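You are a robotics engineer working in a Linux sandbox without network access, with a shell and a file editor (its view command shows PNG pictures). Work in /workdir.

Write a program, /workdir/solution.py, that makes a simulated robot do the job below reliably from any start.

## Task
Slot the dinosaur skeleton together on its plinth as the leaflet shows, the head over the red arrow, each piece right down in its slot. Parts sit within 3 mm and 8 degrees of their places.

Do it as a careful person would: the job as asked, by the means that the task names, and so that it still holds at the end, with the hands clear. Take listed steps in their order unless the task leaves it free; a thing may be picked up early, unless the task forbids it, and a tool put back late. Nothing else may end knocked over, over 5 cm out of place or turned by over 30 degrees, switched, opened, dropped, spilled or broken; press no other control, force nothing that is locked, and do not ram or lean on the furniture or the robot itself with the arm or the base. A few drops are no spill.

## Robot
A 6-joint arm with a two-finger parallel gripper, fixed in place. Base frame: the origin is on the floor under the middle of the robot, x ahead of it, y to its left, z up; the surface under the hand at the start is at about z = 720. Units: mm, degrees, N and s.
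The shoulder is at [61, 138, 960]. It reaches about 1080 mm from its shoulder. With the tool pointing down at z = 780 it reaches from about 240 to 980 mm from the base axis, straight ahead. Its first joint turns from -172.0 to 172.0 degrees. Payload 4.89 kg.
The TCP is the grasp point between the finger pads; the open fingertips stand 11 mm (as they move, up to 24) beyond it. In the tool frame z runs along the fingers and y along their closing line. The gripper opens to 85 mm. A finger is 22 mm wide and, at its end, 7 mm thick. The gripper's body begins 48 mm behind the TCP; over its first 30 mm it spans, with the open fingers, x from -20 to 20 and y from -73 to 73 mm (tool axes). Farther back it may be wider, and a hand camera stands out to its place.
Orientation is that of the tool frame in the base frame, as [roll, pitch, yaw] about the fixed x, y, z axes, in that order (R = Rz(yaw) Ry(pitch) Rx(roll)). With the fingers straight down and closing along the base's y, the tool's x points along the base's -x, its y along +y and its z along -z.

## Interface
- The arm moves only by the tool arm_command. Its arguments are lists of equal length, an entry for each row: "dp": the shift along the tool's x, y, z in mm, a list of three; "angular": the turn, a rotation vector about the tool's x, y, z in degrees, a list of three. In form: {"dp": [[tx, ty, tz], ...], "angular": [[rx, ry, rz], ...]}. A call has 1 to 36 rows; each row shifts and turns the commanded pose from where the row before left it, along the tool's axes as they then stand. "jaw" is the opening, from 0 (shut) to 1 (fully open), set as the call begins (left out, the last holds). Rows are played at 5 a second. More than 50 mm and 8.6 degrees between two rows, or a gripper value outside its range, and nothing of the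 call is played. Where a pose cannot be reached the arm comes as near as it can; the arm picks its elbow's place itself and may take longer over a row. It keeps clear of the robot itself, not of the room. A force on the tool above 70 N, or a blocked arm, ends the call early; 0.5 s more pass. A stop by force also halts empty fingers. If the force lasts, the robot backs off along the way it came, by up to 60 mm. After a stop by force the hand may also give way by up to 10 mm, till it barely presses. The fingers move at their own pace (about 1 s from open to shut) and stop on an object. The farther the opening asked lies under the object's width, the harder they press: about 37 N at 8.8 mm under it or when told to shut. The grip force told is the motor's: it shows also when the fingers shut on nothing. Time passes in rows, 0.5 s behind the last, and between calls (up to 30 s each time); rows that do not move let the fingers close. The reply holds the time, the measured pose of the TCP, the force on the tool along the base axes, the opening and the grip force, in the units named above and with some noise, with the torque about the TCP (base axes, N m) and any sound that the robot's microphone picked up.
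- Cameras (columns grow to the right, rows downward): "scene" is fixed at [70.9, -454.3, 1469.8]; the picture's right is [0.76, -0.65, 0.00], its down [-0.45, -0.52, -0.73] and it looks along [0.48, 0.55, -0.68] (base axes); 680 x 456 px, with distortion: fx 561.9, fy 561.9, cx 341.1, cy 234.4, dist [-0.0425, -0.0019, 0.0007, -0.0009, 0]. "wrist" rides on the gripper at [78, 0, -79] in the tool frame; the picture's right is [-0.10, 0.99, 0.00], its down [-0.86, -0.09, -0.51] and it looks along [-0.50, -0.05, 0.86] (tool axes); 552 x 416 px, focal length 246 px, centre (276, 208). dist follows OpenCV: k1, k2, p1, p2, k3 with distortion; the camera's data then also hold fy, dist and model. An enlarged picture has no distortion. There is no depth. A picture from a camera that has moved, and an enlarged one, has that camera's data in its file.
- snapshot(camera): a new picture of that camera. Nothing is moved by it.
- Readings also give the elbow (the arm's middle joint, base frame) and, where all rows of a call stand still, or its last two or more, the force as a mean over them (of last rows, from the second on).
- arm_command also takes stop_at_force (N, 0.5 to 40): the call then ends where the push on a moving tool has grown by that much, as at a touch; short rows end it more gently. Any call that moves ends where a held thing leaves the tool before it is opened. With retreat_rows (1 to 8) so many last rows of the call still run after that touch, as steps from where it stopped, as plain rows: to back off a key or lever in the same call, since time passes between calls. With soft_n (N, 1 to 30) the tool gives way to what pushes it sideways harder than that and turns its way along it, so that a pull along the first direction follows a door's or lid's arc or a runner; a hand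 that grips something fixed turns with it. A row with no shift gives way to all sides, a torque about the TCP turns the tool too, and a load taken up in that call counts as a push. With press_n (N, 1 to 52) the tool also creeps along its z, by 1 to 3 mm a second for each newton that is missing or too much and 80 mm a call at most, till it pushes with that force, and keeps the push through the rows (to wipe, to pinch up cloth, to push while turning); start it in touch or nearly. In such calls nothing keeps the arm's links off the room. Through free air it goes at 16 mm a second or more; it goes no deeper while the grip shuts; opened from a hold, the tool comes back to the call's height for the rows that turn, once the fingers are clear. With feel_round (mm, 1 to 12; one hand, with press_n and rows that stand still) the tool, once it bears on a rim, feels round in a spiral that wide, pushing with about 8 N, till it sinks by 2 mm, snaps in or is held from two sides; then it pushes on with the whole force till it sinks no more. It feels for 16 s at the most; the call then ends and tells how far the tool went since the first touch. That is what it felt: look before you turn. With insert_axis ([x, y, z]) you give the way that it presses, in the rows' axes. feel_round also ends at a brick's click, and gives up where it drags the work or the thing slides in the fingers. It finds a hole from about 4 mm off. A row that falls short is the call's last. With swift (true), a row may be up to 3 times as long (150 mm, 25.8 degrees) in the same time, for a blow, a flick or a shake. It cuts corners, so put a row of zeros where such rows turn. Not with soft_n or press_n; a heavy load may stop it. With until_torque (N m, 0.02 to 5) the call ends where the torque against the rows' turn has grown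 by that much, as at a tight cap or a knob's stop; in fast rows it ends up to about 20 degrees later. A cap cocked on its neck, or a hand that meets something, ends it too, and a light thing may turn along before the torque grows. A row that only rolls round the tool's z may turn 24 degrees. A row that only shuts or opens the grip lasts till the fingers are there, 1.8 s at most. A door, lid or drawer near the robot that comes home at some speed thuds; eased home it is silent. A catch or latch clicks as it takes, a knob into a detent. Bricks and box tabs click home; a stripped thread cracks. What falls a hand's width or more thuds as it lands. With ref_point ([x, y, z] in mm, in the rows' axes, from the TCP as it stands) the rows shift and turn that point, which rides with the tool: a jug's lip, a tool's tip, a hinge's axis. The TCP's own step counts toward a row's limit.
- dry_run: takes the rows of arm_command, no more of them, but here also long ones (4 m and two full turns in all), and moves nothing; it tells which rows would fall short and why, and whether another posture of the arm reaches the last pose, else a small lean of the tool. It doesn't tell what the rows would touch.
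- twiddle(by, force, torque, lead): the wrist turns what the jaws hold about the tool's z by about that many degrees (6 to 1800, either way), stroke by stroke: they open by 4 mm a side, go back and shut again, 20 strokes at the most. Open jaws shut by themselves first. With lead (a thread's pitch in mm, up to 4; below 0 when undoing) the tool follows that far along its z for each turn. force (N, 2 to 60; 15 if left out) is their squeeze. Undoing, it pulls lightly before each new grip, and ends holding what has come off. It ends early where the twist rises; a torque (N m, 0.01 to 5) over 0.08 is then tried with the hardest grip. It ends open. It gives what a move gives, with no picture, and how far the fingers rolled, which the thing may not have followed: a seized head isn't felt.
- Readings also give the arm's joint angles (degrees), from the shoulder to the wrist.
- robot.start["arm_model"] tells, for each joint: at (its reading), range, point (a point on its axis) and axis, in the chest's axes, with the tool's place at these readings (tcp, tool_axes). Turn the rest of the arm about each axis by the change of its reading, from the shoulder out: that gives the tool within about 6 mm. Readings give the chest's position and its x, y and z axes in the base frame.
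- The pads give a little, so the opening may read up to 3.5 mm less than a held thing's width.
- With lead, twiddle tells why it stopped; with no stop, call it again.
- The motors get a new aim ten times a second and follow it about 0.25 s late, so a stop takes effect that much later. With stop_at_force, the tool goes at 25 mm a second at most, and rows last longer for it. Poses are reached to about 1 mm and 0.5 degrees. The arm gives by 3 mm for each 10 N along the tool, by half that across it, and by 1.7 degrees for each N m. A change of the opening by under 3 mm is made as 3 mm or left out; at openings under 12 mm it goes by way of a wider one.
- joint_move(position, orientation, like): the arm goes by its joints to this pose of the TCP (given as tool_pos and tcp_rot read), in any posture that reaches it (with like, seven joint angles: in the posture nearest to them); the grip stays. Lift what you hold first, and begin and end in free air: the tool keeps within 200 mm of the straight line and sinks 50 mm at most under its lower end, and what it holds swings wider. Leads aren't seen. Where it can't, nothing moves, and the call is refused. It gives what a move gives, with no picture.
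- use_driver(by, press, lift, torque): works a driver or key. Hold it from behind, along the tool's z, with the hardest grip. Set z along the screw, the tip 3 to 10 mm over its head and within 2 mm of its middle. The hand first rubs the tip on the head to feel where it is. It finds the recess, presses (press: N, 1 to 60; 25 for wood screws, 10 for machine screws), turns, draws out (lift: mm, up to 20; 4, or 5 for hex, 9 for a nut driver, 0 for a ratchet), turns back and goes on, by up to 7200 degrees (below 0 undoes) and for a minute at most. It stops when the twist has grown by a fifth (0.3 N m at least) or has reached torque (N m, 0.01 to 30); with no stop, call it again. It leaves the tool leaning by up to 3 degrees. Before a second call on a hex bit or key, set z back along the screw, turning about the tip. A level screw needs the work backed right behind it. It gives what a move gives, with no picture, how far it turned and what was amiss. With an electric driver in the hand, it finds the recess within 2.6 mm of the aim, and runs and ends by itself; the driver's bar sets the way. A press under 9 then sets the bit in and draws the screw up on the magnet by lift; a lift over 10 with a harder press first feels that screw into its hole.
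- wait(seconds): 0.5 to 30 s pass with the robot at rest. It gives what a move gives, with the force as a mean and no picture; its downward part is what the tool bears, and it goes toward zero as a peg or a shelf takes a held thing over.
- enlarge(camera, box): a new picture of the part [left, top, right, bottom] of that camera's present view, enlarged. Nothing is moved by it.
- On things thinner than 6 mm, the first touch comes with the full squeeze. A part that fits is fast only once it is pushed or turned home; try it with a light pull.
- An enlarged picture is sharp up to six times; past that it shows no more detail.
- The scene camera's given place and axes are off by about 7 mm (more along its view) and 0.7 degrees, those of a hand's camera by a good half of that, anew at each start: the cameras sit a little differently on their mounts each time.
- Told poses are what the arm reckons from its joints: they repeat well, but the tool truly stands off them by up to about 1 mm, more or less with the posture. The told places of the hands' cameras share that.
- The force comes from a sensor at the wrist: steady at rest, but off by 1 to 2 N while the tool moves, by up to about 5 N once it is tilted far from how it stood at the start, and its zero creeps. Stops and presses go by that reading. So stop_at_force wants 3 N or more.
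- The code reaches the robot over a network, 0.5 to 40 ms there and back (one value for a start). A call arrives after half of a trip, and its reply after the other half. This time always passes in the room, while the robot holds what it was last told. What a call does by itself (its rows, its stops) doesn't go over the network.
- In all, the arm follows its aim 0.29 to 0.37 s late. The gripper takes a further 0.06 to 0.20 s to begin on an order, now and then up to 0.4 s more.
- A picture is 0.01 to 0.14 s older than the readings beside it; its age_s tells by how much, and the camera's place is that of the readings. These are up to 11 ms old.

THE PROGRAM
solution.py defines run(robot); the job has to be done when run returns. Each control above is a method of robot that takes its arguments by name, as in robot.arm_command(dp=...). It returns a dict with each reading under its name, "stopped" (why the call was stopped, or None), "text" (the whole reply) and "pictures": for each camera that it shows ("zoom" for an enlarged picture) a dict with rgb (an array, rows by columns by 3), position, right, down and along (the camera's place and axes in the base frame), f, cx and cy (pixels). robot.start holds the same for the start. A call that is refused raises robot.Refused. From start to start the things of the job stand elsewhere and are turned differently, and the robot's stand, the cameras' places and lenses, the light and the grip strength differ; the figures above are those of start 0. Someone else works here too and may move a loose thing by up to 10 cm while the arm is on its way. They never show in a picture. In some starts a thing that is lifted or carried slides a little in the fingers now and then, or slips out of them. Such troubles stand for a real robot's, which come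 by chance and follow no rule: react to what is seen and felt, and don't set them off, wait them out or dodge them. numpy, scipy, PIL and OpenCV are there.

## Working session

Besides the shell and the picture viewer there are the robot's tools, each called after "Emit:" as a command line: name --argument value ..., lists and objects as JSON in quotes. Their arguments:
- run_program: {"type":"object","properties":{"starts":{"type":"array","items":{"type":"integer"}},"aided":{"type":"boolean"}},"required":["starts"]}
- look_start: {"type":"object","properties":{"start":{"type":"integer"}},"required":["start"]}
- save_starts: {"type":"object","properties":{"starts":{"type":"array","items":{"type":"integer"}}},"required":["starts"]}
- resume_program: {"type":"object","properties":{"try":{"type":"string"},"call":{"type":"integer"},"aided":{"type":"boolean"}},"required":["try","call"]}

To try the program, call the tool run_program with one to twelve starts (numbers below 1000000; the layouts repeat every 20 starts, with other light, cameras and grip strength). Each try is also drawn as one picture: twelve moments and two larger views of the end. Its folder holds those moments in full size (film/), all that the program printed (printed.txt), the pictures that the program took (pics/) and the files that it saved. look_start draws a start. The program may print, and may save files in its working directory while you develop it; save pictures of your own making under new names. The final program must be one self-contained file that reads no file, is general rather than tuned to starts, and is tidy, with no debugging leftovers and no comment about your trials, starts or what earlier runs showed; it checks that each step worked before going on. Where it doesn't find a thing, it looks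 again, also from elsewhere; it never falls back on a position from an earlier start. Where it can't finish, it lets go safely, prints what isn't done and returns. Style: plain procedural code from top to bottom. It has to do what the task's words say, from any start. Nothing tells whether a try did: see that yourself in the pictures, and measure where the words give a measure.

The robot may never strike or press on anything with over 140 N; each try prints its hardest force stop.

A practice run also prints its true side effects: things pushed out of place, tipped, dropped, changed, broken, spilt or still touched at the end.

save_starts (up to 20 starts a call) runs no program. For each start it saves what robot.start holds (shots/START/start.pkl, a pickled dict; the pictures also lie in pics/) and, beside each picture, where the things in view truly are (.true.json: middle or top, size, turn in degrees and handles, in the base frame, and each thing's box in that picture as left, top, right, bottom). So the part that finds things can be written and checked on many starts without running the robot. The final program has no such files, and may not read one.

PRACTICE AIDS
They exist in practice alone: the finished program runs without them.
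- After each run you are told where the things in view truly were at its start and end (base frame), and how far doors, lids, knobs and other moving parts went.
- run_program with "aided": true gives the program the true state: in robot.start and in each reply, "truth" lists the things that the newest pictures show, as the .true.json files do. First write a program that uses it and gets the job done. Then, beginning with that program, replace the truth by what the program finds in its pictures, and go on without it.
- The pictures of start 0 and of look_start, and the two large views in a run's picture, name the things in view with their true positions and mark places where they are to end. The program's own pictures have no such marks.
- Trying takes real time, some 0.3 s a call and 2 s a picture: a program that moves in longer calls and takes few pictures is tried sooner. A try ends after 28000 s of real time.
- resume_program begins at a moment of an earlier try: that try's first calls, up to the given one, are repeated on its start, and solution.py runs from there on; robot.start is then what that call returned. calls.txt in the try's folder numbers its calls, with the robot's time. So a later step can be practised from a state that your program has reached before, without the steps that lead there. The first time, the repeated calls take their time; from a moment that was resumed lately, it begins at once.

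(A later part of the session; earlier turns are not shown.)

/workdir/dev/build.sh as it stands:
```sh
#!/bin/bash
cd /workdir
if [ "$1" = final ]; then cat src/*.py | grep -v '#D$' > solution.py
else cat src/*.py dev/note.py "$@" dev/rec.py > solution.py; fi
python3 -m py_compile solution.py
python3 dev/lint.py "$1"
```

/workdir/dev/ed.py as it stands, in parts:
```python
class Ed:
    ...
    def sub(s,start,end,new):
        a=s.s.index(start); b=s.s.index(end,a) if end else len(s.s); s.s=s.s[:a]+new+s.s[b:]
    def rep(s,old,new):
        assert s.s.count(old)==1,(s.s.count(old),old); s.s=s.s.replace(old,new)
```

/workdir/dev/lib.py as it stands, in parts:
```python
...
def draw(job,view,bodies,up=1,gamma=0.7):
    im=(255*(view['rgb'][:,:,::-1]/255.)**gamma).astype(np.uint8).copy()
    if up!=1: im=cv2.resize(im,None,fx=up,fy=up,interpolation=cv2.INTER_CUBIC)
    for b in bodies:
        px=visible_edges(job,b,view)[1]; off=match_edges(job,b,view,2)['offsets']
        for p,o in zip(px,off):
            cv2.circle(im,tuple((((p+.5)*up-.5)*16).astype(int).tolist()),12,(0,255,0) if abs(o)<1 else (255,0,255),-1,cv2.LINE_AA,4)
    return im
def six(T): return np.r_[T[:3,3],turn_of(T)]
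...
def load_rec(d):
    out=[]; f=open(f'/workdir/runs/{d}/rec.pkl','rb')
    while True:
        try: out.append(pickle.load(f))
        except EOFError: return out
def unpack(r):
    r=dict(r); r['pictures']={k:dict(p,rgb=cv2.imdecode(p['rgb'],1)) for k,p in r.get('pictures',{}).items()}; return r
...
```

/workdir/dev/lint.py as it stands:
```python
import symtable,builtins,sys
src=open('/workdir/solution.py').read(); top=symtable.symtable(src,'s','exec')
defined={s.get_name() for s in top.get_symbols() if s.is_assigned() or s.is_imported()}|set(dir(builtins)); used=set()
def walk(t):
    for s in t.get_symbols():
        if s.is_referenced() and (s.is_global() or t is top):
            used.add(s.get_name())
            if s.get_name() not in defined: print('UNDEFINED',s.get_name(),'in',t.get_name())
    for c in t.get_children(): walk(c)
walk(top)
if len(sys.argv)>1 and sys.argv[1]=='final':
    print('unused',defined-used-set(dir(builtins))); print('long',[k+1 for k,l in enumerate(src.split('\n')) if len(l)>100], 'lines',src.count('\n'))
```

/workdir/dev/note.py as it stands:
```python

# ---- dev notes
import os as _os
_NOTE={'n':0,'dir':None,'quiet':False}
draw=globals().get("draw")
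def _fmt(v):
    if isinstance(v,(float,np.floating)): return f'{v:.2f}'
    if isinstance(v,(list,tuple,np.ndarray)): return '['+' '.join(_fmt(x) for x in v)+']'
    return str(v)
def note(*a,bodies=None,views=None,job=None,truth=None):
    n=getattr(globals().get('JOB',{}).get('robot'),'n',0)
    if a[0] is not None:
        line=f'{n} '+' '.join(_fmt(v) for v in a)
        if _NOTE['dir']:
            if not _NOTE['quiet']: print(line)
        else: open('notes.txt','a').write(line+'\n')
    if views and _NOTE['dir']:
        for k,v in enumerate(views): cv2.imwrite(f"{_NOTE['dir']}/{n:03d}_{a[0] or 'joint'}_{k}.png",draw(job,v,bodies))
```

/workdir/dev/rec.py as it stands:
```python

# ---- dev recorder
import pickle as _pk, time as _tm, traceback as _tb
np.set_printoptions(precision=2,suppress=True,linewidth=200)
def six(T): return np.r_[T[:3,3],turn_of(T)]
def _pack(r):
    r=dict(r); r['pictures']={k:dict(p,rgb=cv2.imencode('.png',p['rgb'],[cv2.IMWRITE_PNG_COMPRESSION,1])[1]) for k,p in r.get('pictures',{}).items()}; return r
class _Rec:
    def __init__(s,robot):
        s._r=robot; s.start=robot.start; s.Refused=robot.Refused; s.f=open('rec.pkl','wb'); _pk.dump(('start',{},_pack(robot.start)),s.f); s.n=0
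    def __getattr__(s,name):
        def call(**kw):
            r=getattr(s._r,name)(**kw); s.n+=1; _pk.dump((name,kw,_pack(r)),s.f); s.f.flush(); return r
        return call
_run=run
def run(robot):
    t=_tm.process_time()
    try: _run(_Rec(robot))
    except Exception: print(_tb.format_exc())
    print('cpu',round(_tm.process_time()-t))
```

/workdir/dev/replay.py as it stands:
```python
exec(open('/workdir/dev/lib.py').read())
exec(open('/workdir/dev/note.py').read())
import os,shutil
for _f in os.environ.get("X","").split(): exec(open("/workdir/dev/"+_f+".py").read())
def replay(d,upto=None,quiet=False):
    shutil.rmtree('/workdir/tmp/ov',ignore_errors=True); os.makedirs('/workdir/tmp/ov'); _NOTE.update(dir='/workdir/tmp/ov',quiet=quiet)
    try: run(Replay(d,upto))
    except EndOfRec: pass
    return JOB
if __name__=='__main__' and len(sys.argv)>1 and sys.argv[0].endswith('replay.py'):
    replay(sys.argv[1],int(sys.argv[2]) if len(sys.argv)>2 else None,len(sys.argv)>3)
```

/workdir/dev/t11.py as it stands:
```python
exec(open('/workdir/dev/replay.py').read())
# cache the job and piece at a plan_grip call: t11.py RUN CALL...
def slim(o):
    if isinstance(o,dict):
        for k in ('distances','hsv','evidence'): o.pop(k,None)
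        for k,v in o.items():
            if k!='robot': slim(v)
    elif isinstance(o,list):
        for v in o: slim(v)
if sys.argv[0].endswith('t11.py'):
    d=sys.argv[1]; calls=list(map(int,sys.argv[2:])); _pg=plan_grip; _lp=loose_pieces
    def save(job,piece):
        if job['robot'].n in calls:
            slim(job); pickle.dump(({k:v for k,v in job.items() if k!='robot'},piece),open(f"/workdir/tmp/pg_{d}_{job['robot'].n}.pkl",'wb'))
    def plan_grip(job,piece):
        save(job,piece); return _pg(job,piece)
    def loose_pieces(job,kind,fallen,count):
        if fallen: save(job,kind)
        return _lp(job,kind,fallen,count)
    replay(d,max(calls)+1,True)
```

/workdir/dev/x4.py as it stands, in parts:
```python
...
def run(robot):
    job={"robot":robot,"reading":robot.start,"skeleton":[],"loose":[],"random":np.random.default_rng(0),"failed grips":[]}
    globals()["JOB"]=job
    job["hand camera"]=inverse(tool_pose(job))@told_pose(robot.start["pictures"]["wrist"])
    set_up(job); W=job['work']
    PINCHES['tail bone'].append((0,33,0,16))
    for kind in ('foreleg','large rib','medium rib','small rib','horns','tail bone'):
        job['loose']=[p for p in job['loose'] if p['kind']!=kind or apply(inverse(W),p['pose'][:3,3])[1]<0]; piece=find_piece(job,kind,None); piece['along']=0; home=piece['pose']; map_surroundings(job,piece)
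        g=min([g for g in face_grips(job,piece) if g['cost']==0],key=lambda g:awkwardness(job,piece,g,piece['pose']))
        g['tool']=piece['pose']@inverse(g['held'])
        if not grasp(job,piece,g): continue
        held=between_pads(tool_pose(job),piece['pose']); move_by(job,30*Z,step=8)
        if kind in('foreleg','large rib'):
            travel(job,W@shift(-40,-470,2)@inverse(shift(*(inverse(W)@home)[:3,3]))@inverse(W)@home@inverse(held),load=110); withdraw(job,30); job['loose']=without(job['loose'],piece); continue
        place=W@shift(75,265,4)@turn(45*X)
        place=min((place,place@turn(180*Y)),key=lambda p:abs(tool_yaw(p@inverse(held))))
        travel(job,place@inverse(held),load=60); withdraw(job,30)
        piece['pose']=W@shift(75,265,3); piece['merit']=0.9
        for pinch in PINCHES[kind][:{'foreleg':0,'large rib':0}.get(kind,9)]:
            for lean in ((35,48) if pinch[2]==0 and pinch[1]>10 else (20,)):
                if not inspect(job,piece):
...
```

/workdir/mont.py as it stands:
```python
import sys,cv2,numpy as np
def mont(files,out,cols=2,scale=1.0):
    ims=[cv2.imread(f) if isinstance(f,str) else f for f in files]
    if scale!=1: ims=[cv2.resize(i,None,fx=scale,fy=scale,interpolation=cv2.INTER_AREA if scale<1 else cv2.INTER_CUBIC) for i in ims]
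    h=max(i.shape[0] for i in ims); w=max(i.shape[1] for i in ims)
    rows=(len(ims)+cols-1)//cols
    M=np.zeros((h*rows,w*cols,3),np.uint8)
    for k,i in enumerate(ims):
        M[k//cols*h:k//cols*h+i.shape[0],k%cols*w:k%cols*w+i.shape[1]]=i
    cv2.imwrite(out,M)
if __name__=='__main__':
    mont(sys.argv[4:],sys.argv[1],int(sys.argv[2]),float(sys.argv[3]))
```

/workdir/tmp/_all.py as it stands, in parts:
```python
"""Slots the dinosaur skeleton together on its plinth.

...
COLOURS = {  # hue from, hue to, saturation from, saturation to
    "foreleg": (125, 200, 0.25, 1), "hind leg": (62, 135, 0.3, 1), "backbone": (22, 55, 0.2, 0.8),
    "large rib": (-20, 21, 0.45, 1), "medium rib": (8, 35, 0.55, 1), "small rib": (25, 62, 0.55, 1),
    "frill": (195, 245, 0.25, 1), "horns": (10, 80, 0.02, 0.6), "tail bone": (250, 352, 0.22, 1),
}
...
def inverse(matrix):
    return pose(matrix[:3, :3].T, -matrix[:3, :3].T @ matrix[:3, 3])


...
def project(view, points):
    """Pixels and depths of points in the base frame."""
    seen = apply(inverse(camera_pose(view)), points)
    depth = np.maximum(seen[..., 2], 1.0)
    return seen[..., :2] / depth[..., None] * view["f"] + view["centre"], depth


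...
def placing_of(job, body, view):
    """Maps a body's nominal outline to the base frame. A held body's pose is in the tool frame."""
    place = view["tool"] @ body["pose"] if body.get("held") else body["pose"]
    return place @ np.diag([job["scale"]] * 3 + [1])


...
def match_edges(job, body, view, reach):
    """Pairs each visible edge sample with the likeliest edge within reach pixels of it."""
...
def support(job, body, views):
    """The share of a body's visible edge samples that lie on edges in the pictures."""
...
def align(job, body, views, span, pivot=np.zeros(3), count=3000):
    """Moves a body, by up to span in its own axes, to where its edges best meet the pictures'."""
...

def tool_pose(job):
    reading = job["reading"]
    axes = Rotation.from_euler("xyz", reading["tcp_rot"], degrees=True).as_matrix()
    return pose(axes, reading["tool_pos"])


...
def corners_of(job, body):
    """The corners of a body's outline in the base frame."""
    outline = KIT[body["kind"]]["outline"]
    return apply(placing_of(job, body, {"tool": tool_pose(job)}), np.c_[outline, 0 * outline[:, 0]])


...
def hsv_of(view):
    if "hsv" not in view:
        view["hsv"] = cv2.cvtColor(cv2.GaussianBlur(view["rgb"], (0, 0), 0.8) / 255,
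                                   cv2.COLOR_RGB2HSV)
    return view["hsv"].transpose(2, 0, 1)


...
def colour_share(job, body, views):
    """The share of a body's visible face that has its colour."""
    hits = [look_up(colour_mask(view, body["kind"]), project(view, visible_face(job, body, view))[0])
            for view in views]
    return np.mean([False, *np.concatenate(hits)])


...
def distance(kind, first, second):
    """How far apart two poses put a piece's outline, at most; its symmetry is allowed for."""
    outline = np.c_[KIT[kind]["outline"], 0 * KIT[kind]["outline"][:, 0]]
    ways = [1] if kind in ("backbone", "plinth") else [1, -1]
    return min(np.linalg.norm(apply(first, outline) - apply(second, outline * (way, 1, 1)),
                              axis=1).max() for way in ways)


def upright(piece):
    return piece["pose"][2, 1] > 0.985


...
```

```bash
cd /workdir && sed -i 's/def loose_pieces(job,kind,fallen,count):/def loose_pieces(job,kind,fallen,count=30):/' dev/t11.py && cat dev/lib.py && cat > dev/t13.py <<'EOF'
exec(open('/workdir/dev/replay.py').read())
# cache every inspect's fit problem: t13.py RUN [upto] -> tmp/insp/RUN_call.pkl (non-upright ones only)
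os.makedirs('/workdir/tmp/insp',exist_ok=True)
d=sys.argv[1]; _fl=fit_loose
def strip(v): return {k:(x.astype(np.uint8) if k=='rgb' else x) for k,x in v.items() if k not in('distances','hsv','evidence','tone')}
def body(b): return {k:x for k,x in b.items() if k!='views'}
def fit_loose(job,piece,views,span):
    if span==8 and (not upright(piece) or os.environ.get('ALL')):
        pickle.dump(({'scale':job['scale'],'work':job['work'],'reading':{k:job['reading'][k] for k in('tcp_rot','tool_pos','opening')},'skeleton':[body(b) for b in job['skeleton']],'loose':[body(b) for b in job['loose']]},body(piece),[strip(v) for v in views]),open(f"/workdir/tmp/insp/{d}_{job['robot'].n:04d}.pkl",'wb'))
    return _fl(job,piece,views,span)
replay(d,int(sys.argv[2]) if len(sys.argv)>2 else None,True)
EOF
(X=x4 timeout 550 python3 dev/t13.py 034_start3 345 &  X=x4 timeout 550 python3 dev/t13.py 034_start18 365; wait); ls tmp/insp | wc -l
```

```text
import glob,sys,pickle,json,time
sys.path.insert(0,'/workdir')
from mont import mont
_src=''.join(open(f).read() for f in sorted(glob.glob('/workdir/src/*.py')))
open('/workdir/tmp/_all.py','w').write(_src)
exec(compile(_src,'/workdir/tmp/_all.py','exec'))
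np.set_printoptions(precision=2,suppress=True,linewidth=200)
NAMES={'hind leg piece':'hind leg','foreleg piece':'foreleg','neck frill':'frill','horn piece':'horns','dinosaur plinth':'plinth'}
def draw(job,view,bodies,up=1,gamma=0.7):
    im=(255*(view['rgb'][:,:,::-1]/255.)**gamma).astype(np.uint8).copy()
    if up!=1: im=cv2.resize(im,None,fx=up,fy=up,interpolation=cv2.INTER_CUBIC)
    for b in bodies:
        px=visible_edges(job,b,view)[1]; off=match_edges(job,b,view,2)['offsets']
        for p,o in zip(px,off):
            cv2.circle(im,tuple((((p+.5)*up-.5)*16).astype(int).tolist()),12,(0,255,0) if abs(o)<1 else (255,0,255),-1,cv2.LINE_AA,4)
    return im
def six(T): return np.r_[T[:3,3],turn_of(T)]
def upright_at(p,yaw): return shift(*p)@turn(yaw*Z)@turn(90*X)
def load_rec(d):
    out=[]; f=open(f'/workdir/runs/{d}/rec.pkl','rb')
    while True:
        try: out.append(pickle.load(f))
        except EOFError: return out
def unpack(r):
    r=dict(r); r['pictures']={k:dict(p,rgb=cv2.imdecode(p['rgb'],1)) for k,p in r.get('pictures',{}).items()}; return r
class EndOfRec(Exception): pass
class Replay:
    Refused=KeyError
    def __init__(s,d,upto=None):
        s.rec=load_rec(d); s.start=unpack(s.rec[0][2]); s.n=0; s.upto=upto or len(s.rec)-1
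    def __getattr__(s,name):
        def call(**kw):
            s.n+=1
            if s.n>s.upto: raise EndOfRec
            if s.rec[s.n][0]!=name: print('DIVERGED at',s.n,name,s.rec[s.n][0]); raise EndOfRec
            return unpack(s.rec[s.n][2])
        return call
def truth_bodies(things,scale):
    out=[]
    for o in things:
        k=NAMES.get(o['name'],o['name'])
        if k not in KIT: continue
        if k=='plinth': T=shift(*o['centre'])@turn(o['yaw']*Z)
        else:
            mid=(KIT[k]['low']+KIT[k]['high'])/2*scale
            T=upright_at(o['centre'],o['yaw']+(0 if k=='backbone' else -90))@shift(-mid[0],-mid[1],0)
        out.append({'kind':k,'pose':T})
    return out
33
```

```bash
cd /workdir && sed -i "s#glob.glob('/workdir/src/\*.py')#glob.glob(__import__('os').environ.get('SRC','/workdir/src')+'/*.py')#" dev/lib.py && sed -i "s#^open('/workdir/tmp/_all.py','w').write(_src)#open('/workdir/tmp/_all.py','w').write(_src)#" dev/lib.py && ls tmp | grep src_ && ls tmp/src_032 && (for s in 3 4; do SRC=tmp/src_032 X=x3 python3 dev/t13.py 032_start$s; done > tmp/a.log 2>&1 &  for s in 6 17; do SRC=tmp/src_032 X=x3 python3 dev/t13.py 032_start$s; done > tmp/b.log 2>&1; wait); cat tmp/a.log tmp/b.log; ls tmp/insp | wc -l
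```

```text
src_021
src_025
src_028
src_029
src_030
src_031
src_032
src_033
src_034
00_head.py
10_models.py
20_geom.py
30_vision.py
40_robot.py
50_calib.py
60_find.py
70_pick.py
80_place.py
90_run.py
Still running in the background as job /tmp/bash_jobs.1000/2a553f5fcd0c (pid 7155).
```

```bash
cd /workdir && cat > dev/t14.py <<'EOF'
exec(open('/workdir/dev/lib.py').read())
exec(open('/workdir/dev/note.py').read())
def load(f):
    job,piece,views=pickle.load(open(f,'rb'))
    for v in views:
        v['rgb']=v['rgb'].astype(np.float32); v['tone']=cv2.GaussianBlur(60*np.log(v['rgb']+45),(0,0),0.8)
    job['random']=np.random.default_rng(0)
    return job,piece,views
if sys.argv[0].endswith('t14.py'):
  for f in sorted(sum([glob.glob(f'/workdir/tmp/insp/{p}*.pkl') for p in sys.argv[1:]],[])):
    job,piece,views=load(f); out=[]; t=time.time()
    for k in range(3):
        b=piece['pose']; m=fit_loose(job,piece,views,8); out.append(f"{m:.2f}/{distance(piece['kind'],b,piece['pose']):.1f}")
    print(f[18:-4],piece['kind'],*out,'sup %.2f col %.2f'%(support(job,piece,views),colour_share(job,piece,views)),six(inverse(job['work'])@piece['pose']).round().astype(int),'%.1fs'%(time.time()-t))
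EOF
ls tmp/insp | wc -l
```

```text
66
```

```bash
cd /workdir && ls tmp/insp | wc -l; ps aux | grep t13 | head -4; free -m; ls tmp/insp | cut -d_ -f1,2 | uniq -c
```

```text
89
agent     7425  0.0  0.0   4320  2604 ?        S    16:25   0:00 grep t13
               total        used        free      shared  buff/cache   available
Mem:            3984         351        3513          13         358        3632
Swap:              0           0           0
     29 032_start17
     15 032_start4
     12 032_start6
     17 034_start18
     16 034_start3
```

```bash
cd /workdir && cat tmp/a.log tmp/b.log | tail; python3 dev/t14.py 032 > tmp/a.log & python3 dev/t14.py 034 > /workdir/tmp/b.log; wait; cd /workdir; cat tmp/a.log tmp/b.log | cut -c1-130
```

```text
Traceback (most recent call last):
  File "/workdir/dev/t13.py", line 11, in <module>
    replay(d,int(sys.argv[2]) if len(sys.argv)>2 else None,True)
    ~~~~~~^^^^^^^^^^^^^^^^^^^^^^^^^^^^^^^^^^^^^^^^^^^^^^^^^^^^^^
  File "<string>", line 6, in replay
FileExistsError: [Errno 17] File exists: '/workdir/tmp/ov'
Not slotted in: backbone, large rib, large rib, medium rib, medium rib, small rib, small rib, tail bone, tail bone, tail bone, frill, horns
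Not slotted in: large rib, large rib, medium rib, medium rib, small rib, small rib, tail bone, tail bone, tail bone, frill, horns
Not slotted in: tail bone, frill, horns
032_start17_0090 foreleg 0.30/19.2 0.28/2.1 0.27/1.0 sup 0.63 col 0.00 [171 -91  13   5  65  10] 2.1s
032_start17_0096 foreleg 0.24/18.4 0.31/13.4 0.31/22.8 sup 0.69 col 0.00 [ 171 -111   12    4   63    8] 2.2s
032_start17_0102 foreleg 0.24/21.7 0.27/17.1 0.27/0.6 sup 0.62 col 0.00 [169 -79  16   9  64  16] 2.0s
032_start17_0181 hind leg 0.93/0.8 0.93/0.0 0.93/0.0 sup 0.93 col 1.00 [ -50 -359   12    0 -166  -69] 2.0s
032_start17_0194 hind leg 0.91/8.4 0.91/0.0 0.91/0.0 sup 0.91 col 1.00 [ -51 -367   15    0  168   63] 2.2s
032_start17_0207 hind leg 0.76/6.1 0.76/0.0 0.76/0.0 sup 0.76 col 1.00 [ -46 -369   15    3 -169  -61] 2.0s
032_start17_0220 hind leg 0.25/16.4 0.25/21.0 0.39/15.5 sup 0.39 col 0.94 [ -50 -391   12   -8  176   35] 1.9s
032_start17_0251 hind leg 0.94/0.6 0.94/0.0 0.94/0.0 sup 0.94 col 0.99 [ -50 -395   10    0  178   24] 2.0s
032_start17_0268 hind leg 0.70/2.2 0.69/0.1 0.70/0.1 sup 0.70 col 1.00 [ -50 -394   10    1  178   23] 2.0s
032_start17_0447 large rib 0.23/21.0 0.25/10.4 0.24/9.2 sup 0.55 col 0.00 [159  -1  34  -8  64 -12] 1.8s
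032_start17_0453 large rib 0.20/15.4 0.24/23.7 0.24/11.2 sup 0.55 col 0.00 [161 -57  27   3  62   6] 1.9s
032_start17_0459 large rib 0.21/21.5 0.25/8.8 0.24/13.9 sup 0.55 col 0.00 [155   9  42  -4  64  -4] 1.9s
032_start17_0677 small rib 0.90/0.7 0.90/0.0 0.89/0.0 sup 0.89 col 0.72 [127  51  30  76  62 -66] 1.9s
032_start17_0697 small rib 0.46/10.7 0.69/13.5 0.89/2.9 sup 0.89 col 0.67 [ 61 315   1  90   0   0] 1.7s
032_start17_0728 small rib 0.27/12.7 0.28/0.1 0.26/12.1 sup 0.58 col 0.00 [163  63  25  -6  65  -7] 1.8s
032_start17_0734 small rib 0.25/14.3 0.28/23.2 0.35/20.2 sup 0.36 col 0.45 [ 123 -124  -28   90   44  101] 1.8s
032_start17_0740 small rib 0.25/19.3 0.24/13.6 0.27/14.8 sup 0.64 col 0.00 [190 -12 -35  48  56  73] 1.7s
032_start17_0822 small rib 0.25/16.4 0.25/6.5 0.20/3.4 sup 0.47 col 0.00 [164  55  26  -6  66  -6] 1.9s
032_start17_0828 small rib 0.24/18.6 0.24/12.7 0.25/9.3 sup 0.59 col 0.00 [188  82 -32  62  46  94] 1.7s
032_start17_0834 small rib 0.26/14.2 0.25/13.1 0.27/7.0 sup 0.62 col 0.00 [177  -4  -3  11  66  18] 1.8s
032_start17_0990 tail bone 0.28/14.5 0.28/2.7 0.29/7.7 sup 0.65 col 0.00 [169  90  12   7  66  12] 1.4s
032_start17_0996 tail bone 0.30/10.9 0.29/10.5 0.27/4.3 sup 0.64 col 0.00 [169 134  10   8  67  13] 1.4s
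032_start17_1002 tail bone 0.30/10.0 0.32/4.7 0.31/0.3 sup 0.72 col 0.00 [168  92  13  -3  67  -3] 1.4s
032_start17_1128 tail bone 0.31/10.8 0.26/4.5 0.27/2.5 sup 0.63 col 0.00 [170  90  11  12  67  19] 1.4s
032_start17_1134 tail bone 0.28/11.4 0.27/1.7 0.28/10.5 sup 0.65 col 0.00 [176  28  -3  36  61  56] 1.4s
032_start17_1140 tail bone 0.31/11.1 0.31/3.8 0.31/0.3 sup 0.72 col 0.00 [ 167  146   14 -144  -16   97] 1.3s
032_start17_1175 tail bone 0.30/12.3 0.31/0.9 0.31/0.1 sup 0.72 col 0.00 [ 172 -110   15   -4   67   -4] 1.3s
032_start17_1181 tail bone 0.27/12.2 0.27/8.2 0.27/0.5 sup 0.63 col 0.00 [175  56   0  50  53  78] 1.2s
032_start17_1187 tail bone 0.27/10.2 0.28/9.8 0.28/1.3 sup 0.66 col 0.00 [170  47  11   8  67  14] 1.3s
032_start4_0089 foreleg 0.74/2.8 0.74/0.0 0.74/0.0 sup 0.74 col 1.00 [ -52 -220   59    6  176  -32] 2.0s
032_start4_0139 foreleg 0.75/2.7 0.75/0.0 0.75/0.0 sup 0.75 col 1.00 [  78 -202    3    0    0  -86] 2.1s
032_start4_0161 foreleg 0.79/0.6 0.79/0.0 0.79/0.0 sup 0.79 col 1.00 [-172    0    3    0    0  -90] 2.1s
032_start4_0286 backbone 0.41/12.7 0.41/0.9 0.41/7.1 sup 0.68 col 0.38 [-225 -139   20  -82  -86   57] 2.0s
032_start4_0292 backbone 0.41/5.8 0.41/1.6 0.41/0.5 sup 0.68 col 0.29 [-228 -124   25  -83  -86   56] 1.9s
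032_start4_0298 backbone 0.41/11.2 0.45/17.8 0.47/15.0 sup 0.74 col 0.46 [-214 -132   -9  -84  -84   58] 2.0s
032_start4_0304 backbone 0.43/13.8 0.42/3.1 0.46/21.3 sup 0.73 col 0.44 [-217 -119   -2  -82  -86   57] 2.0s
032_start4_0335 backbone 0.79/0.7 0.80/0.1 0.78/1.6 sup 0.78 col 0.79 [-79  11  21   5  -6 -82] 2.0s
032_start4_0358 backbone 0.71/2.1 0.71/0.0 0.71/0.0 sup 0.71 col 0.57 [  3 -15 116  -2  -2  90] 2.0s
032_start4_0372 backbone 0.19/18.0 0.22/12.4 0.22/8.2 sup 0.22 col 0.77 [ 15 -29 114 -19 -21  87] 2.0s
032_start4_0403 backbone 0.33/14.9 0.35/11.1 0.37/14.3 sup 0.71 col 0.14 [-225 -141   19   48   55   71] 2.1s
032_start4_0409 backbone 0.38/21.3 0.39/4.8 0.39/0.5 sup 0.73 col 0.18 [-225  -99   19   48   56   71] 2.0s
032_start4_0440 backbone 0.36/12.5 0.35/0.5 0.35/0.9 sup 0.68 col 0.15 [-227 -107   25  -56   52  -81] 2.1s
032_start4_0446 backbone 0.33/15.5 0.36/12.8 0.37/2.6 sup 0.64 col 0.26 [-224 -162   19  -55   52  -81] 2.0s
032_start4_0452 backbone 0.34/14.6 0.32/13.0 0.33/0.9 sup 0.65 col 0.13 [-226 -115   22   56   50   84] 2.2s
032_start6_0118 hind leg 0.97/0.2 0.97/0.0 0.97/0.0 sup 0.97 col 0.85 [   0   75   29  -16 -121 -117] 1.9s
032_start6_0239 large rib 0.92/2.4 0.92/0.0 0.92/0.0 sup 0.92 col 1.00 [ -47  179   14    1  -12 -180] 2.0s
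032_start6_0262 large rib 0.88/3.1 0.88/0.0 0.89/0.0 sup 0.89 col 1.00 [ 23 302   3   0   0 -90] 2.0s
032_start6_0278 large rib 0.91/0.6 0.90/0.0 0.91/0.0 sup 0.91 col 1.00 [ 23 302   3   0   0 -90] 2.0s
032_start6_0305 large rib 0.89/11.4 0.90/0.0 0.90/0.0 sup 0.90 col 1.00 [-162 -118    3    0    0  -90] 2.1s
032_start6_0328 large rib 0.88/0.7 0.88/0.0 0.88/0.0 sup 0.88 col 1.00 [ 23 303   3   0   0 -90] 2.0s
032_start6_0356 large rib 0.90/0.7 0.90/0.0 0.90/0.0 sup 0.90 col 1.00 [-160 -118    3    0    0  -90] 2.0s
032_start6_0385 large rib 0.90/1.5 0.90/0.0 0.90/0.0 sup 0.90 col 1.00 [ 22 302   3   0   0 -90] 1.9s
032_start6_0408 large rib 0.89/0.8 0.88/0.0 0.88/0.0 sup 0.88 col 1.00 [-160 -118    3    0    0  -90] 1.9s
032_start6_0431 large rib 0.88/0.8 0.88/0.0 0.89/0.0 sup 0.89 col 1.00 [ 23 302   3   0   0 -90] 2.0s
032_start6_0453 large rib 0.87/6.5 0.87/0.0 0.88/0.0 sup 0.88 col 1.00 [ 17 303   3   0   0 -90] 2.1s
032_start6_0475 large rib 0.86/0.7 0.86/0.0 0.86/0.0 sup 0.86 col 1.00 [-160 -119    3    0    0  -90] 2.0s
034_start18_0082 medium rib 0.76/3.8 0.77/0.1 0.76/0.0 sup 0.76 col 1.00 [ 74 268   2   1  -1   0] 2.0s
034_start18_0101 medium rib 0.71/1.4 0.71/0.1 0.71/0.0 sup 0.71 col 1.00 [ 74 269   2   0  -1   0] 2.1s
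034_start18_0109 medium rib 0.15/22.1 0.21/25.4 0.35/18.8 sup 0.35 col 1.00 [ 48 239   0  -3   5  -3] 2.0s
034_start18_0140 medium rib 0.77/3.8 0.77/0.0 0.77/0.0 sup 0.77 col 1.00 [ 48 240   2   0  -1  -2] 1.9s
034_start18_0159 medium rib 0.72/3.4 0.73/0.0 0.73/0.0 sup 0.73 col 1.00 [ 48 241   2   1  -1  -4] 1.9s
034_start18_0187 small rib 0.62/4.5 0.62/0.0 0.62/0.0 sup 0.62 col 1.00 [ 77 268   2   0  -2   0] 2.0s
034_start18_0218 small rib 0.77/4.6 0.76/0.0 0.77/0.0 sup 0.77 col 1.00 [ 77 268   3   0 179   0] 2.0s
034_start18_0237 small rib 0.67/0.6 0.66/0.0 0.66/0.0 sup 0.66 col 1.00 [ 77 269   3   0 179   0] 2.0s
034_start18_0256 small rib 0.76/1.1 0.76/0.0 0.76/0.0 sup 0.76 col 1.00 [ 77 269   3   2 179   1] 1.9s
034_start18_0275 small rib 0.77/5.0 0.78/0.0 0.77/0.0 sup 0.77 col 1.00 [ 79 271   3  -6 179   0] 2.0s
034_start18_0303 horns 0.54/15.7 0.59/2.4 0.60/0.0 sup 0.60 col 0.98 [ 73 263   2   1  -2 -17] 1.9s
034_start18_0334 horns 0.49/4.3 0.50/0.2 0.50/0.5 sup 0.50 col 0.93 [ 73 263   2  27 176   0] 1.9s
034_start18_0340 horns 0.33/12.6 0.29/11.2 0.42/9.4 sup 0.49 col 0.96 [-93 232  -5  12  59  25] 1.6s
034_start18_0346 horns 0.39/13.2 0.47/16.6 0.48/15.0 sup 0.48 col 0.58 [ -8 163 -27 -58  82  85] 1.6s
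034_start18_0352 horns 0.32/15.8 0.40/7.6 0.41/1.7 sup 0.66 col 0.91 [-99 225   2  22  65  34] 1.7s
034_start18_0358 horns 0.37/12.9 0.44/7.3 0.44/0.2 sup 0.44 col 0.83 [-27 177  21 -47  65  91] 1.8s
034_start18_0364 horns 0.34/18.6 0.32/0.3 0.30/0.6 sup 0.30 col 0.62 [-83 166  22 102  91 -27] 1.9s
034_start3_0082 medium rib 0.84/2.3 0.84/0.0 0.84/0.0 sup 0.84 col 0.58 [ 74 266   2   1  -1   1] 2.0s
034_start3_0101 medium rib 0.81/1.1 0.81/0.0 0.81/0.0 sup 0.81 col 0.77 [ 74 266   2   1  -1   0] 2.0s
034_start3_0120 medium rib 0.81/0.7 0.82/0.0 0.82/0.0 sup 0.82 col 0.66 [ 74 267   2   0  -1   0] 2.0s
034_start3_0139 medium rib 0.83/3.0 0.83/0.0 0.83/0.0 sup 0.83 col 0.61 [ 75 268   2   1  -1  -1] 1.9s
034_start3_0167 small rib 0.80/2.6 0.81/0.0 0.80/0.0 sup 0.80 col 0.59 [ 76 266   2   0  -1  -1] 1.9s
034_start3_0186 small rib 0.79/1.1 0.79/0.0 0.80/0.0 sup 0.80 col 0.65 [ 76 266   2   1  -1  -2] 1.9s
034_start3_0205 small rib 0.82/1.4 0.82/0.0 0.82/0.0 sup 0.82 col 0.60 [ 76 266   1   1  -1  -2] 1.9s
034_start3_0224 small rib 0.79/3.7 0.79/0.0 0.79/0.0 sup 0.79 col 0.49 [ 76 268   2   1  -1  -5] 1.8s
034_start3_0252 horns 0.45/16.4 0.58/5.8 0.59/0.0 sup 0.63 col 0.23 [ 76 263   1   1  -3 -16] 1.8s
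034_start3_0283 horns 0.60/4.1 0.60/0.5 0.61/0.1 sup 0.61 col 0.34 [ 76 262   2  -2  -2 -17] 1.8s
034_start3_0289 horns 0.40/5.5 0.41/11.6 0.37/5.9 sup 0.37 col 0.66 [-33 337  10  87 -86  45] 1.7s
034_start3_0295 horns 0.37/17.5 0.41/6.3 0.25/12.4 sup 0.29 col 0.62 [-79 335  -6  85  65 -59] 1.5s
034_start3_0301 horns 0.35/17.8 0.37/21.4 0.51/14.8 sup 0.51 col 0.61 [-64 331   9  81  46 -45] 1.5s
034_start3_0307 horns 0.41/18.8 0.40/11.8 0.45/11.1 sup 0.45 col 0.70 [-22 331  17 -45  66  95] 1.8s
034_start3_0313 horns 0.39/15.4 0.44/14.7 0.46/11.5 sup 0.46 col 0.32 [-82 324  39 -66 -34 -46] 1.8s
034_start3_0344 horns 0.62/4.3 0.62/0.1 0.62/0.1 sup 0.63 col 0.28 [ 76 262   2  26 176   1] 1.8s
```

```bash
cd /workdir && cat > dev/t15.py <<'EOF'
exec(open('/workdir/dev/t14.py').read())
ims=[]
for n in sys.argv[1:]:
    job,piece,views=load(f'/workdir/tmp/insp/{n}.pkl')
    for k in range(2): print(fit_loose(job,piece,views,8))
    for v in views[:2]:
        im=draw(job,v,[piece],up=3,gamma=1); px=project(v,corners_of(job,piece))[0]; c=((px.min(0)+px.max(0))/2*3).astype(int)
        im=np.pad(im,((400,400),(400,400),(0,0)))[c[1]+400-350:c[1]+400+350,c[0]+400-370:c[0]+400+370]; ims.append(im)
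cv2.imwrite('/workdir/tmp/m.png',np.vstack([np.hstack(ims[i:i+2]) for i in range(0,len(ims),2)]))
EOF
python3 dev/t15.py 034_start3_0283 034_start18_0334
```

```text
0.6023065476190477
0.6008184523809523
0.48889711324944474
0.4992598075499629
```

View /workdir/tmp/m.png

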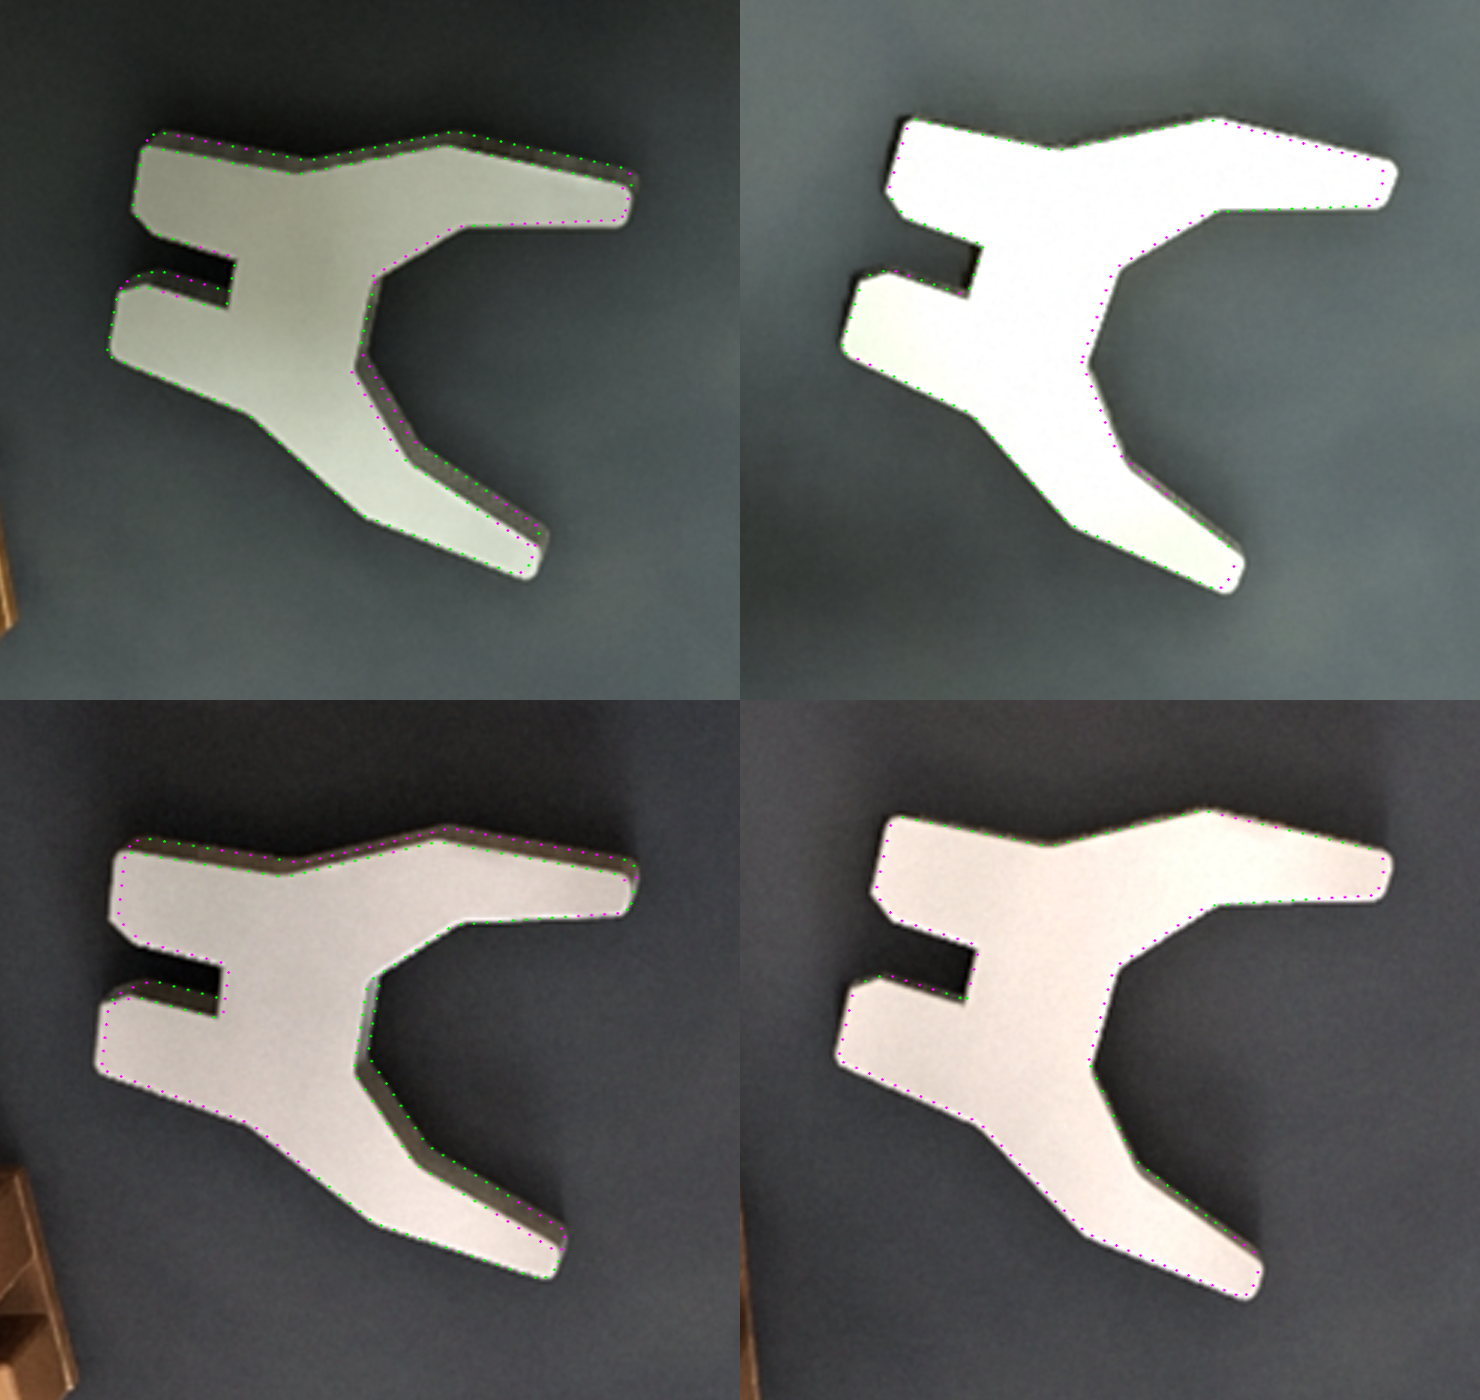

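```bash
cd /workdir && cat > dev/t16.py <<'EOF'
exec(open('/workdir/dev/t14.py').read())
def sup2(job,body,views,slack,reach):
    hits=total=0
    for view in views:
        depth = project(view, placing_of(job, body, view)[:3, 3])[1]
        match = match_edges(job, body, view, reach)
        weight = np.where(match["silhouette"], 1.0, 0.4)
        hits += weight[abs(match["offsets"]) < np.hypot(0.8, slack * view["f"] / depth)].sum()
        total += weight.sum()
    return hits/(total+5)
for f in sorted(sum([glob.glob(f'/workdir/tmp/insp/{p}*.pkl') for p in sys.argv[1:]],[])):
    job,piece,views=load(f)
    for k in range(2): m=fit_loose(job,piece,views,8)
    s=support(job,piece,views)
    print('%.2f'%m,f[18:-4],piece['kind'],*['%.2f'%(m/s*sup2(job,piece,views,*a)) for a in((0.4,3),(0.6,3),(0.8,4))])
EOF
python3 dev/t16.py 032 > tmp/a.log & python3 dev/t16.py 034 > /workdir/tmp/b.log; wait; cd /workdir; cat tmp/a.log tmp/b.log | sort -n | awk '$1>0.33 && $1<0.77'
```

```text
0.35 032_start4_0403 backbone 0.36 0.37 0.37
0.35 032_start4_0440 backbone 0.36 0.37 0.37
0.36 032_start4_0446 backbone 0.37 0.38 0.39
0.37 034_start3_0301 horns 0.47 0.60 0.64
0.39 032_start4_0409 backbone 0.39 0.40 0.40
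0.40 034_start18_0352 horns 0.47 0.51 0.51
0.40 034_start3_0307 horns 0.50 0.61 0.61
0.41 032_start4_0286 backbone 0.41 0.42 0.43
0.41 032_start4_0292 backbone 0.42 0.43 0.43
0.41 034_start3_0289 horns 0.52 0.62 0.69
0.41 034_start3_0295 horns 0.50 0.61 0.64
0.42 032_start4_0304 backbone 0.43 0.43 0.43
0.44 034_start18_0358 horns 0.50 0.55 0.61
0.44 034_start3_0313 horns 0.57 0.67 0.75
0.45 032_start4_0298 backbone 0.45 0.46 0.45
0.47 034_start18_0346 horns 0.53 0.64 0.69
0.50 034_start18_0334 horns 0.67 0.87 0.94
0.58 034_start3_0252 horns 0.74 0.84 0.83
0.59 034_start18_0303 horns 0.75 0.91 0.96
0.60 034_start3_0283 horns 0.74 0.87 0.87
0.62 034_start18_0187 small rib 0.75 0.89 0.93
0.62 034_start3_0344 horns 0.77 0.90 0.92
0.66 034_start18_0237 small rib 0.85 0.94 0.97
0.69 032_start17_0268 hind leg 0.85 0.95 0.98
0.69 032_start17_0697 small rib 0.77 0.86 0.87
0.71 032_start4_0358 backbone 0.77 0.83 0.84
0.71 034_start18_0101 medium rib 0.86 0.95 0.96
0.73 034_start18_0159 medium rib 0.88 0.95 0.97
0.74 032_start4_0089 foreleg 0.86 0.95 0.98
0.75 032_start4_0139 foreleg 0.89 0.93 0.95
0.76 032_start17_0207 hind leg 0.87 0.94 0.98
0.76 034_start18_0218 small rib 0.91 0.96 0.96
0.76 034_start18_0256 small rib 0.90 0.96 0.96
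```

```bash
cd /workdir && cat runs/03[0-4]*/notes.txt | grep " inspect " | sed 's/^[0-9]* inspect //' | awk '{for(i=1;i<=NF;i++) if($i ~ /^\[/){m=$(i-1)}; if(m>0.55&&m<0.72) print m,$0}' | sort -n | cut -c1-90; cat runs/03[0-4]*/notes.txt | grep " seen " | awk '{print $3}' | sort -n | head -30 | tr '\n' ' '
```

```text
0.56 backbone 0.62 0.56 [234.91 -113.60 21.93 -51.80 46.34 -79.38]
0.56 backbone 0.73 0.56 [-226.87 -110.91 25.82 -55.79 51.92 -81.58]
0.56 small rib 0.64 0.56 [189.75 -47.77 50.38 -136.68 -25.52 78.15]
0.57 horns 0.89 0.57 [72.83 263.17 2.56 26.38 176.74 0.96]
0.58 frill 0.90 0.58 [74.99 269.20 7.12 -5.94 -1.43 -0.17]
0.59 backbone 0.73 0.59 [-224.32 -129.87 18.22 -85.06 -85.21 57.34]
0.60 horns 0.79 0.60 [75.56 262.02 1.94 -2.37 -1.80 -17.07]
0.60 horns 0.79 0.60 [75.67 262.10 1.83 26.50 175.53 -4.05]
0.61 backbone 0.58 0.61 [-226.14 -100.42 21.53 48.35 55.08 72.07]
0.62 horns 0.79 0.62 [75.82 262.50 1.67 25.57 175.83 0.64]
0.62 small rib 0.90 0.62 [77.13 268.39 2.43 0.43 -2.33 -0.20]
0.64 backbone 0.66 0.64 [234.66 -76.39 17.77 -85.74 -91.01 57.18]
0.66 backbone 0.73 0.66 [-224.39 -128.39 17.58 -85.25 -84.54 57.96]
0.66 hind leg 0.83 0.66 [41.49 122.31 35.29 88.92 -11.56 27.38]
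0.67 backbone 0.73 0.67 [-225.13 -129.66 19.22 -84.47 -85.32 57.23]
0.67 backbone 0.73 0.67 [-226.69 -130.16 24.71 -82.24 -85.75 56.64]
0.67 frill 0.88 0.67 [86.75 247.99 3.02 20.31 -178.70 0.68]
0.67 small rib 0.93 0.67 [77.06 268.51 2.90 0.39 178.78 0.11]
0.69 frill 0.88 0.69 [85.64 249.00 3.28 20.60 -178.04 0.54]
0.70 backbone 0.66 0.70 [3.18 -15.23 115.78 -1.58 -1.99 90.16]
0.70 hind leg 0.89 0.70 [-50.00 -394.15 9.79 0.82 178.26 23.04]
0.71 medium rib 0.90 0.71 [73.95 268.56 2.15 0.43 -1.36 -0.01]
0.12 0.43 0.44 0.68 0.69 0.71 0.73 0.73 0.73 0.73 0.74 0.74 0.76 0.76 0.76 0.77 0.77 0.77 0.78 0.78 0.79 0.79 0.79 0.79 0.79 0.79 0.80 0.80 0.80 0.81 
```

```bash
cd /workdir && grep -n -B3 -A3 " seen 0.12\| seen 0.4" runs/03[0-4]*/notes.txt | cut -c1-190; cat dev/ed.py
```

```text
runs/031_start6/notes.txt-164-654 plan 23.74 False 15.60 26.60 lean 52.50 48.00 yaw -73.04 0.51 [-46.02 24.87 54.81]
runs/031_start6/notes.txt-165-655 plan 23.74 False 15.60 26.60 lean 52.50 48.00 yaw -73.04 0.51 [79.98 27.87 54.81]
runs/031_start6/notes.txt-166-656 route [526.93 291.64 531.98 787.68 514.98]
runs/031_start6/notes.txt:167:660 seen 0.44 2.04
runs/031_start6/notes.txt-168-661 grip 25.50 0.00 [-0.10 -2.50 5.60] [-1.07 -1.82 -30.55 -0.55 0.41 -0.12]
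runs/031_start6/notes.txt-169-669 inspect large rib 0.62 0.83 [10.24 150.02 126.95 -141.00 3.45 69.18]
runs/031_start6/notes.txt-170-669 plan 23.76 False 15.60 26.60 lean 50.28 35.00 yaw -75.63 0.51 [-40.42 24.87 56.57]
runs/031_start6/notes.txt-171-670 route [148.38 261.06 489.93 1104.42 520.13]
runs/031_start6/notes.txt:172:673 seen 0.43 0.49
runs/031_start6/notes.txt-173-675   touch False [-0.67 0.15 3.10 -0.14 -0.04 -0.04] [1.90 -1.50 1.40]
runs/031_start6/notes.txt-174-677 grip 16.10 40.70 [2.00 -1.10 1.00] [-0.54 0.10 3.15 -0.14 -0.04 -0.04]
runs/031_start6/notes.txt-175-679 lift 16.10 [-41.46 25.35 57.76] 
--
runs/034_start18/notes.txt-18-88 grip 15.70 32.50 [0.10 1.20 2.50] [-0.09 0.72 0.51 0.02 -0.07 0.22]
runs/034_start18/notes.txt-19-92 TRIAL medium rib [0 72.30 0 16] 35 w 15.72 [15.70 15.70 15.70] [0 0 2 -1 -1 0]
runs/034_start18/notes.txt-20-101 inspect medium rib 0.90 0.71 [73.95 268.56 2.15 0.43 -1.36 -0.01]
runs/034_start18/notes.txt:21:103 seen 0.12 0.92
runs/034_start18/notes.txt-22-103 TRIAL medium rib [0 72.30 0 16] 48 FAIL
runs/034_start18/notes.txt-23-109 inspect medium rib 0.90 0.15 [59.11 258.49 -4.44 -1.49 1.43 -5.86]
runs/034_start18/notes.txt-24-112 plinth [0.98 0.97] [0.07 0.20 0.11 -0.01]
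class Ed:
    def __init__(s,name):
        import glob; s.p=glob.glob(f'/workdir/src/{name}*')[0]; s.s=open(s.p).read()
    def __enter__(s): return s
    def __exit__(s,t,*a):
        if t is None: open(s.p,'w').write(s.s)
    def sub(s,start,end,new):
        a=s.s.index(start); b=s.s.index(end,a) if end else len(s.s); s.s=s.s[:a]+new+s.s[b:]
    def rep(s,old,new):
        assert s.s.count(old)==1,(s.s.count(old),old); s.s=s.s.replace(old,new)
```

```bash
cd /workdir && cat > tmp/q.py <<'EOF'
exec(open('/workdir/dev/lib.py').read())
rec=load_rec('034_start18')
ims=[]
for n in range(99,106):
    name,kw,r=rec[n]; print(n,name,r.get('force'),r.get('stopped'),r.get('tool_pos'),[l for l in r['text'].split('\n') if 'sound' in l.lower() or 'heard' in l.lower()])
    r=unpack(r)
    if r['pictures'] and name=='enlarge': ims.append(list(r['pictures'].values())[0]['rgb'])
cv2.imwrite('tmp/m.png',np.hstack(ims[1:4])[:,:,::-1])
EOF
python3 tmp/q.py
```

```text
99 enlarge None None None []
100 arm_command [-0.2, 0.4, -0.3] None [635.3, 171.2, 923.7] []
101 enlarge None None None []
102 arm_command [-0.2, 1.6, 2.9] None [648.3, 327.1, 771.0] []
103 enlarge None None None []
104 arm_command [-0.2, 0.2, -0.1] None [617.6, 340.4, 922.8] []
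105 enlarge None None None []
```

View /workdir/tmp/m.png

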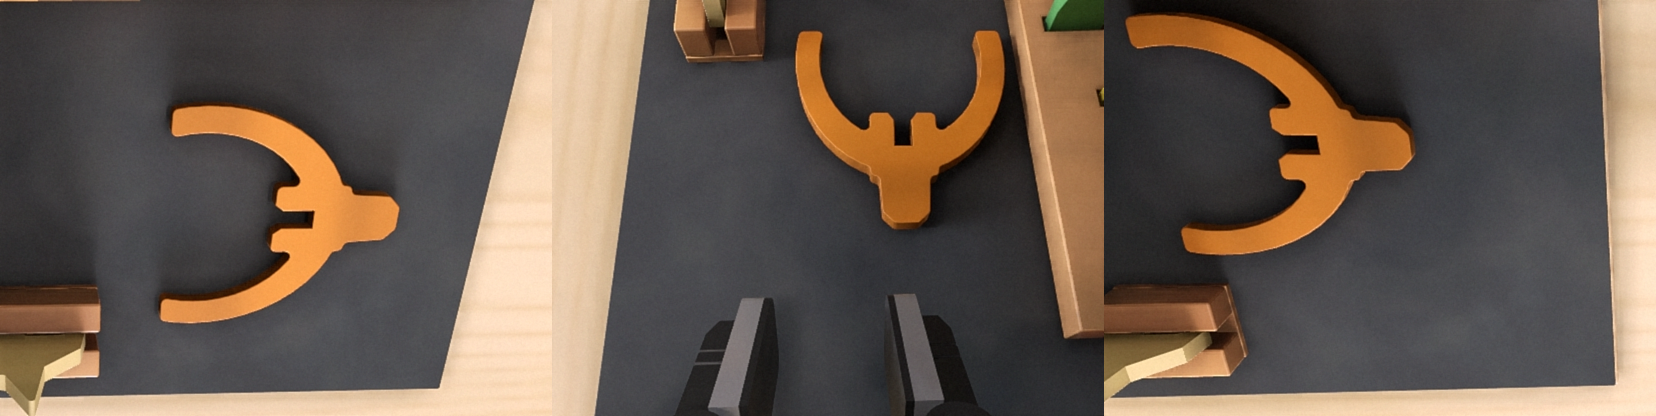

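```bash
cd /workdir && cat > tmp/e.py <<'EOF'
import sys; sys.path.insert(0,'/workdir/dev')
from ed import Ed
with Ed('30') as e:
    e.sub('def support(','def align(','''def support(job, body, views, slack=0.2):
    """The share of a body's visible edge samples that lie within slack mm of the pictures' edges."""
    hits = total = 0
    for view in views:
        depth = project(view, placing_of(job, body, view)[:3, 3])[1]
        tolerance = min(np.hypot(0.8, slack * view["f"] / depth), 3)
        match = match_edges(job, body, view, round(tolerance) + 1)
        weight = np.where(match["silhouette"], 1.0, 0.4)
        hits += weight[abs(match["offsets"]) < tolerance].sum()
        total += weight.sum()
    return hits / (total + 5)


''')
with Ed('60') as e:
    e.sub('    hue, saturation, _ = hsv_of(view)','def facing','''    hue, saturation, value = hsv_of(view)
    hue_from, hue_to, palest, deepest = COLOURS[kind]
    tinted = (hue - hue_from) % 360 <= hue_to - hue_from
    glaring = (palest < 0.1) & (saturation < 0.1) & (value > 0.85)
    return glaring | tinted & (palest <= saturation) & (saturation <= deepest)


''')
    e.rep('return (support(job, piece, views) * min','return (support(job, piece, views, 0.5) * min')
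    e.sub('    merit = fit_loose(job, piece, piece["views"], 8) if','    note("inspect"','''    merit = 0
    for _ in range(3 * bool(piece["views"])):
        if merit < 0.85:
            merit = fit_loose(job, piece, piece["views"], 8)
''')
    e.rep('''    if merit > 0.62:
        job["loose"].append(piece)
    return merit > 0.62''','''    if merit > 0.7:
        job["loose"].append(piece)
    return merit > 0.7''')
with Ed('70') as e:
    e.rep('there = support(job, seen, [view]) > 0.3','there = support(job, seen, [view], 0.5) > 0.4')
    e.rep('note("seen", support(job, seen, [view]),','note("seen", support(job, seen, [view], 0.5),')
EOF
python3 tmp/e.py && sed -i "s/for kind in ('foreleg','large rib','medium rib','small rib','horns','tail bone'):/for kind in ('foreleg','large rib','medium rib','small rib','horns','tail bone'):/; s/if kind in('foreleg','large rib'):/if kind in('foreleg','large rib','medium rib','small rib'):/" dev/x4.py && dev/build.sh dev/x4.py && cp -r src tmp/src_035 && df -h /workdir | tail -1
```

```text
/dev/vda        252G   10G   72G  13% /
```

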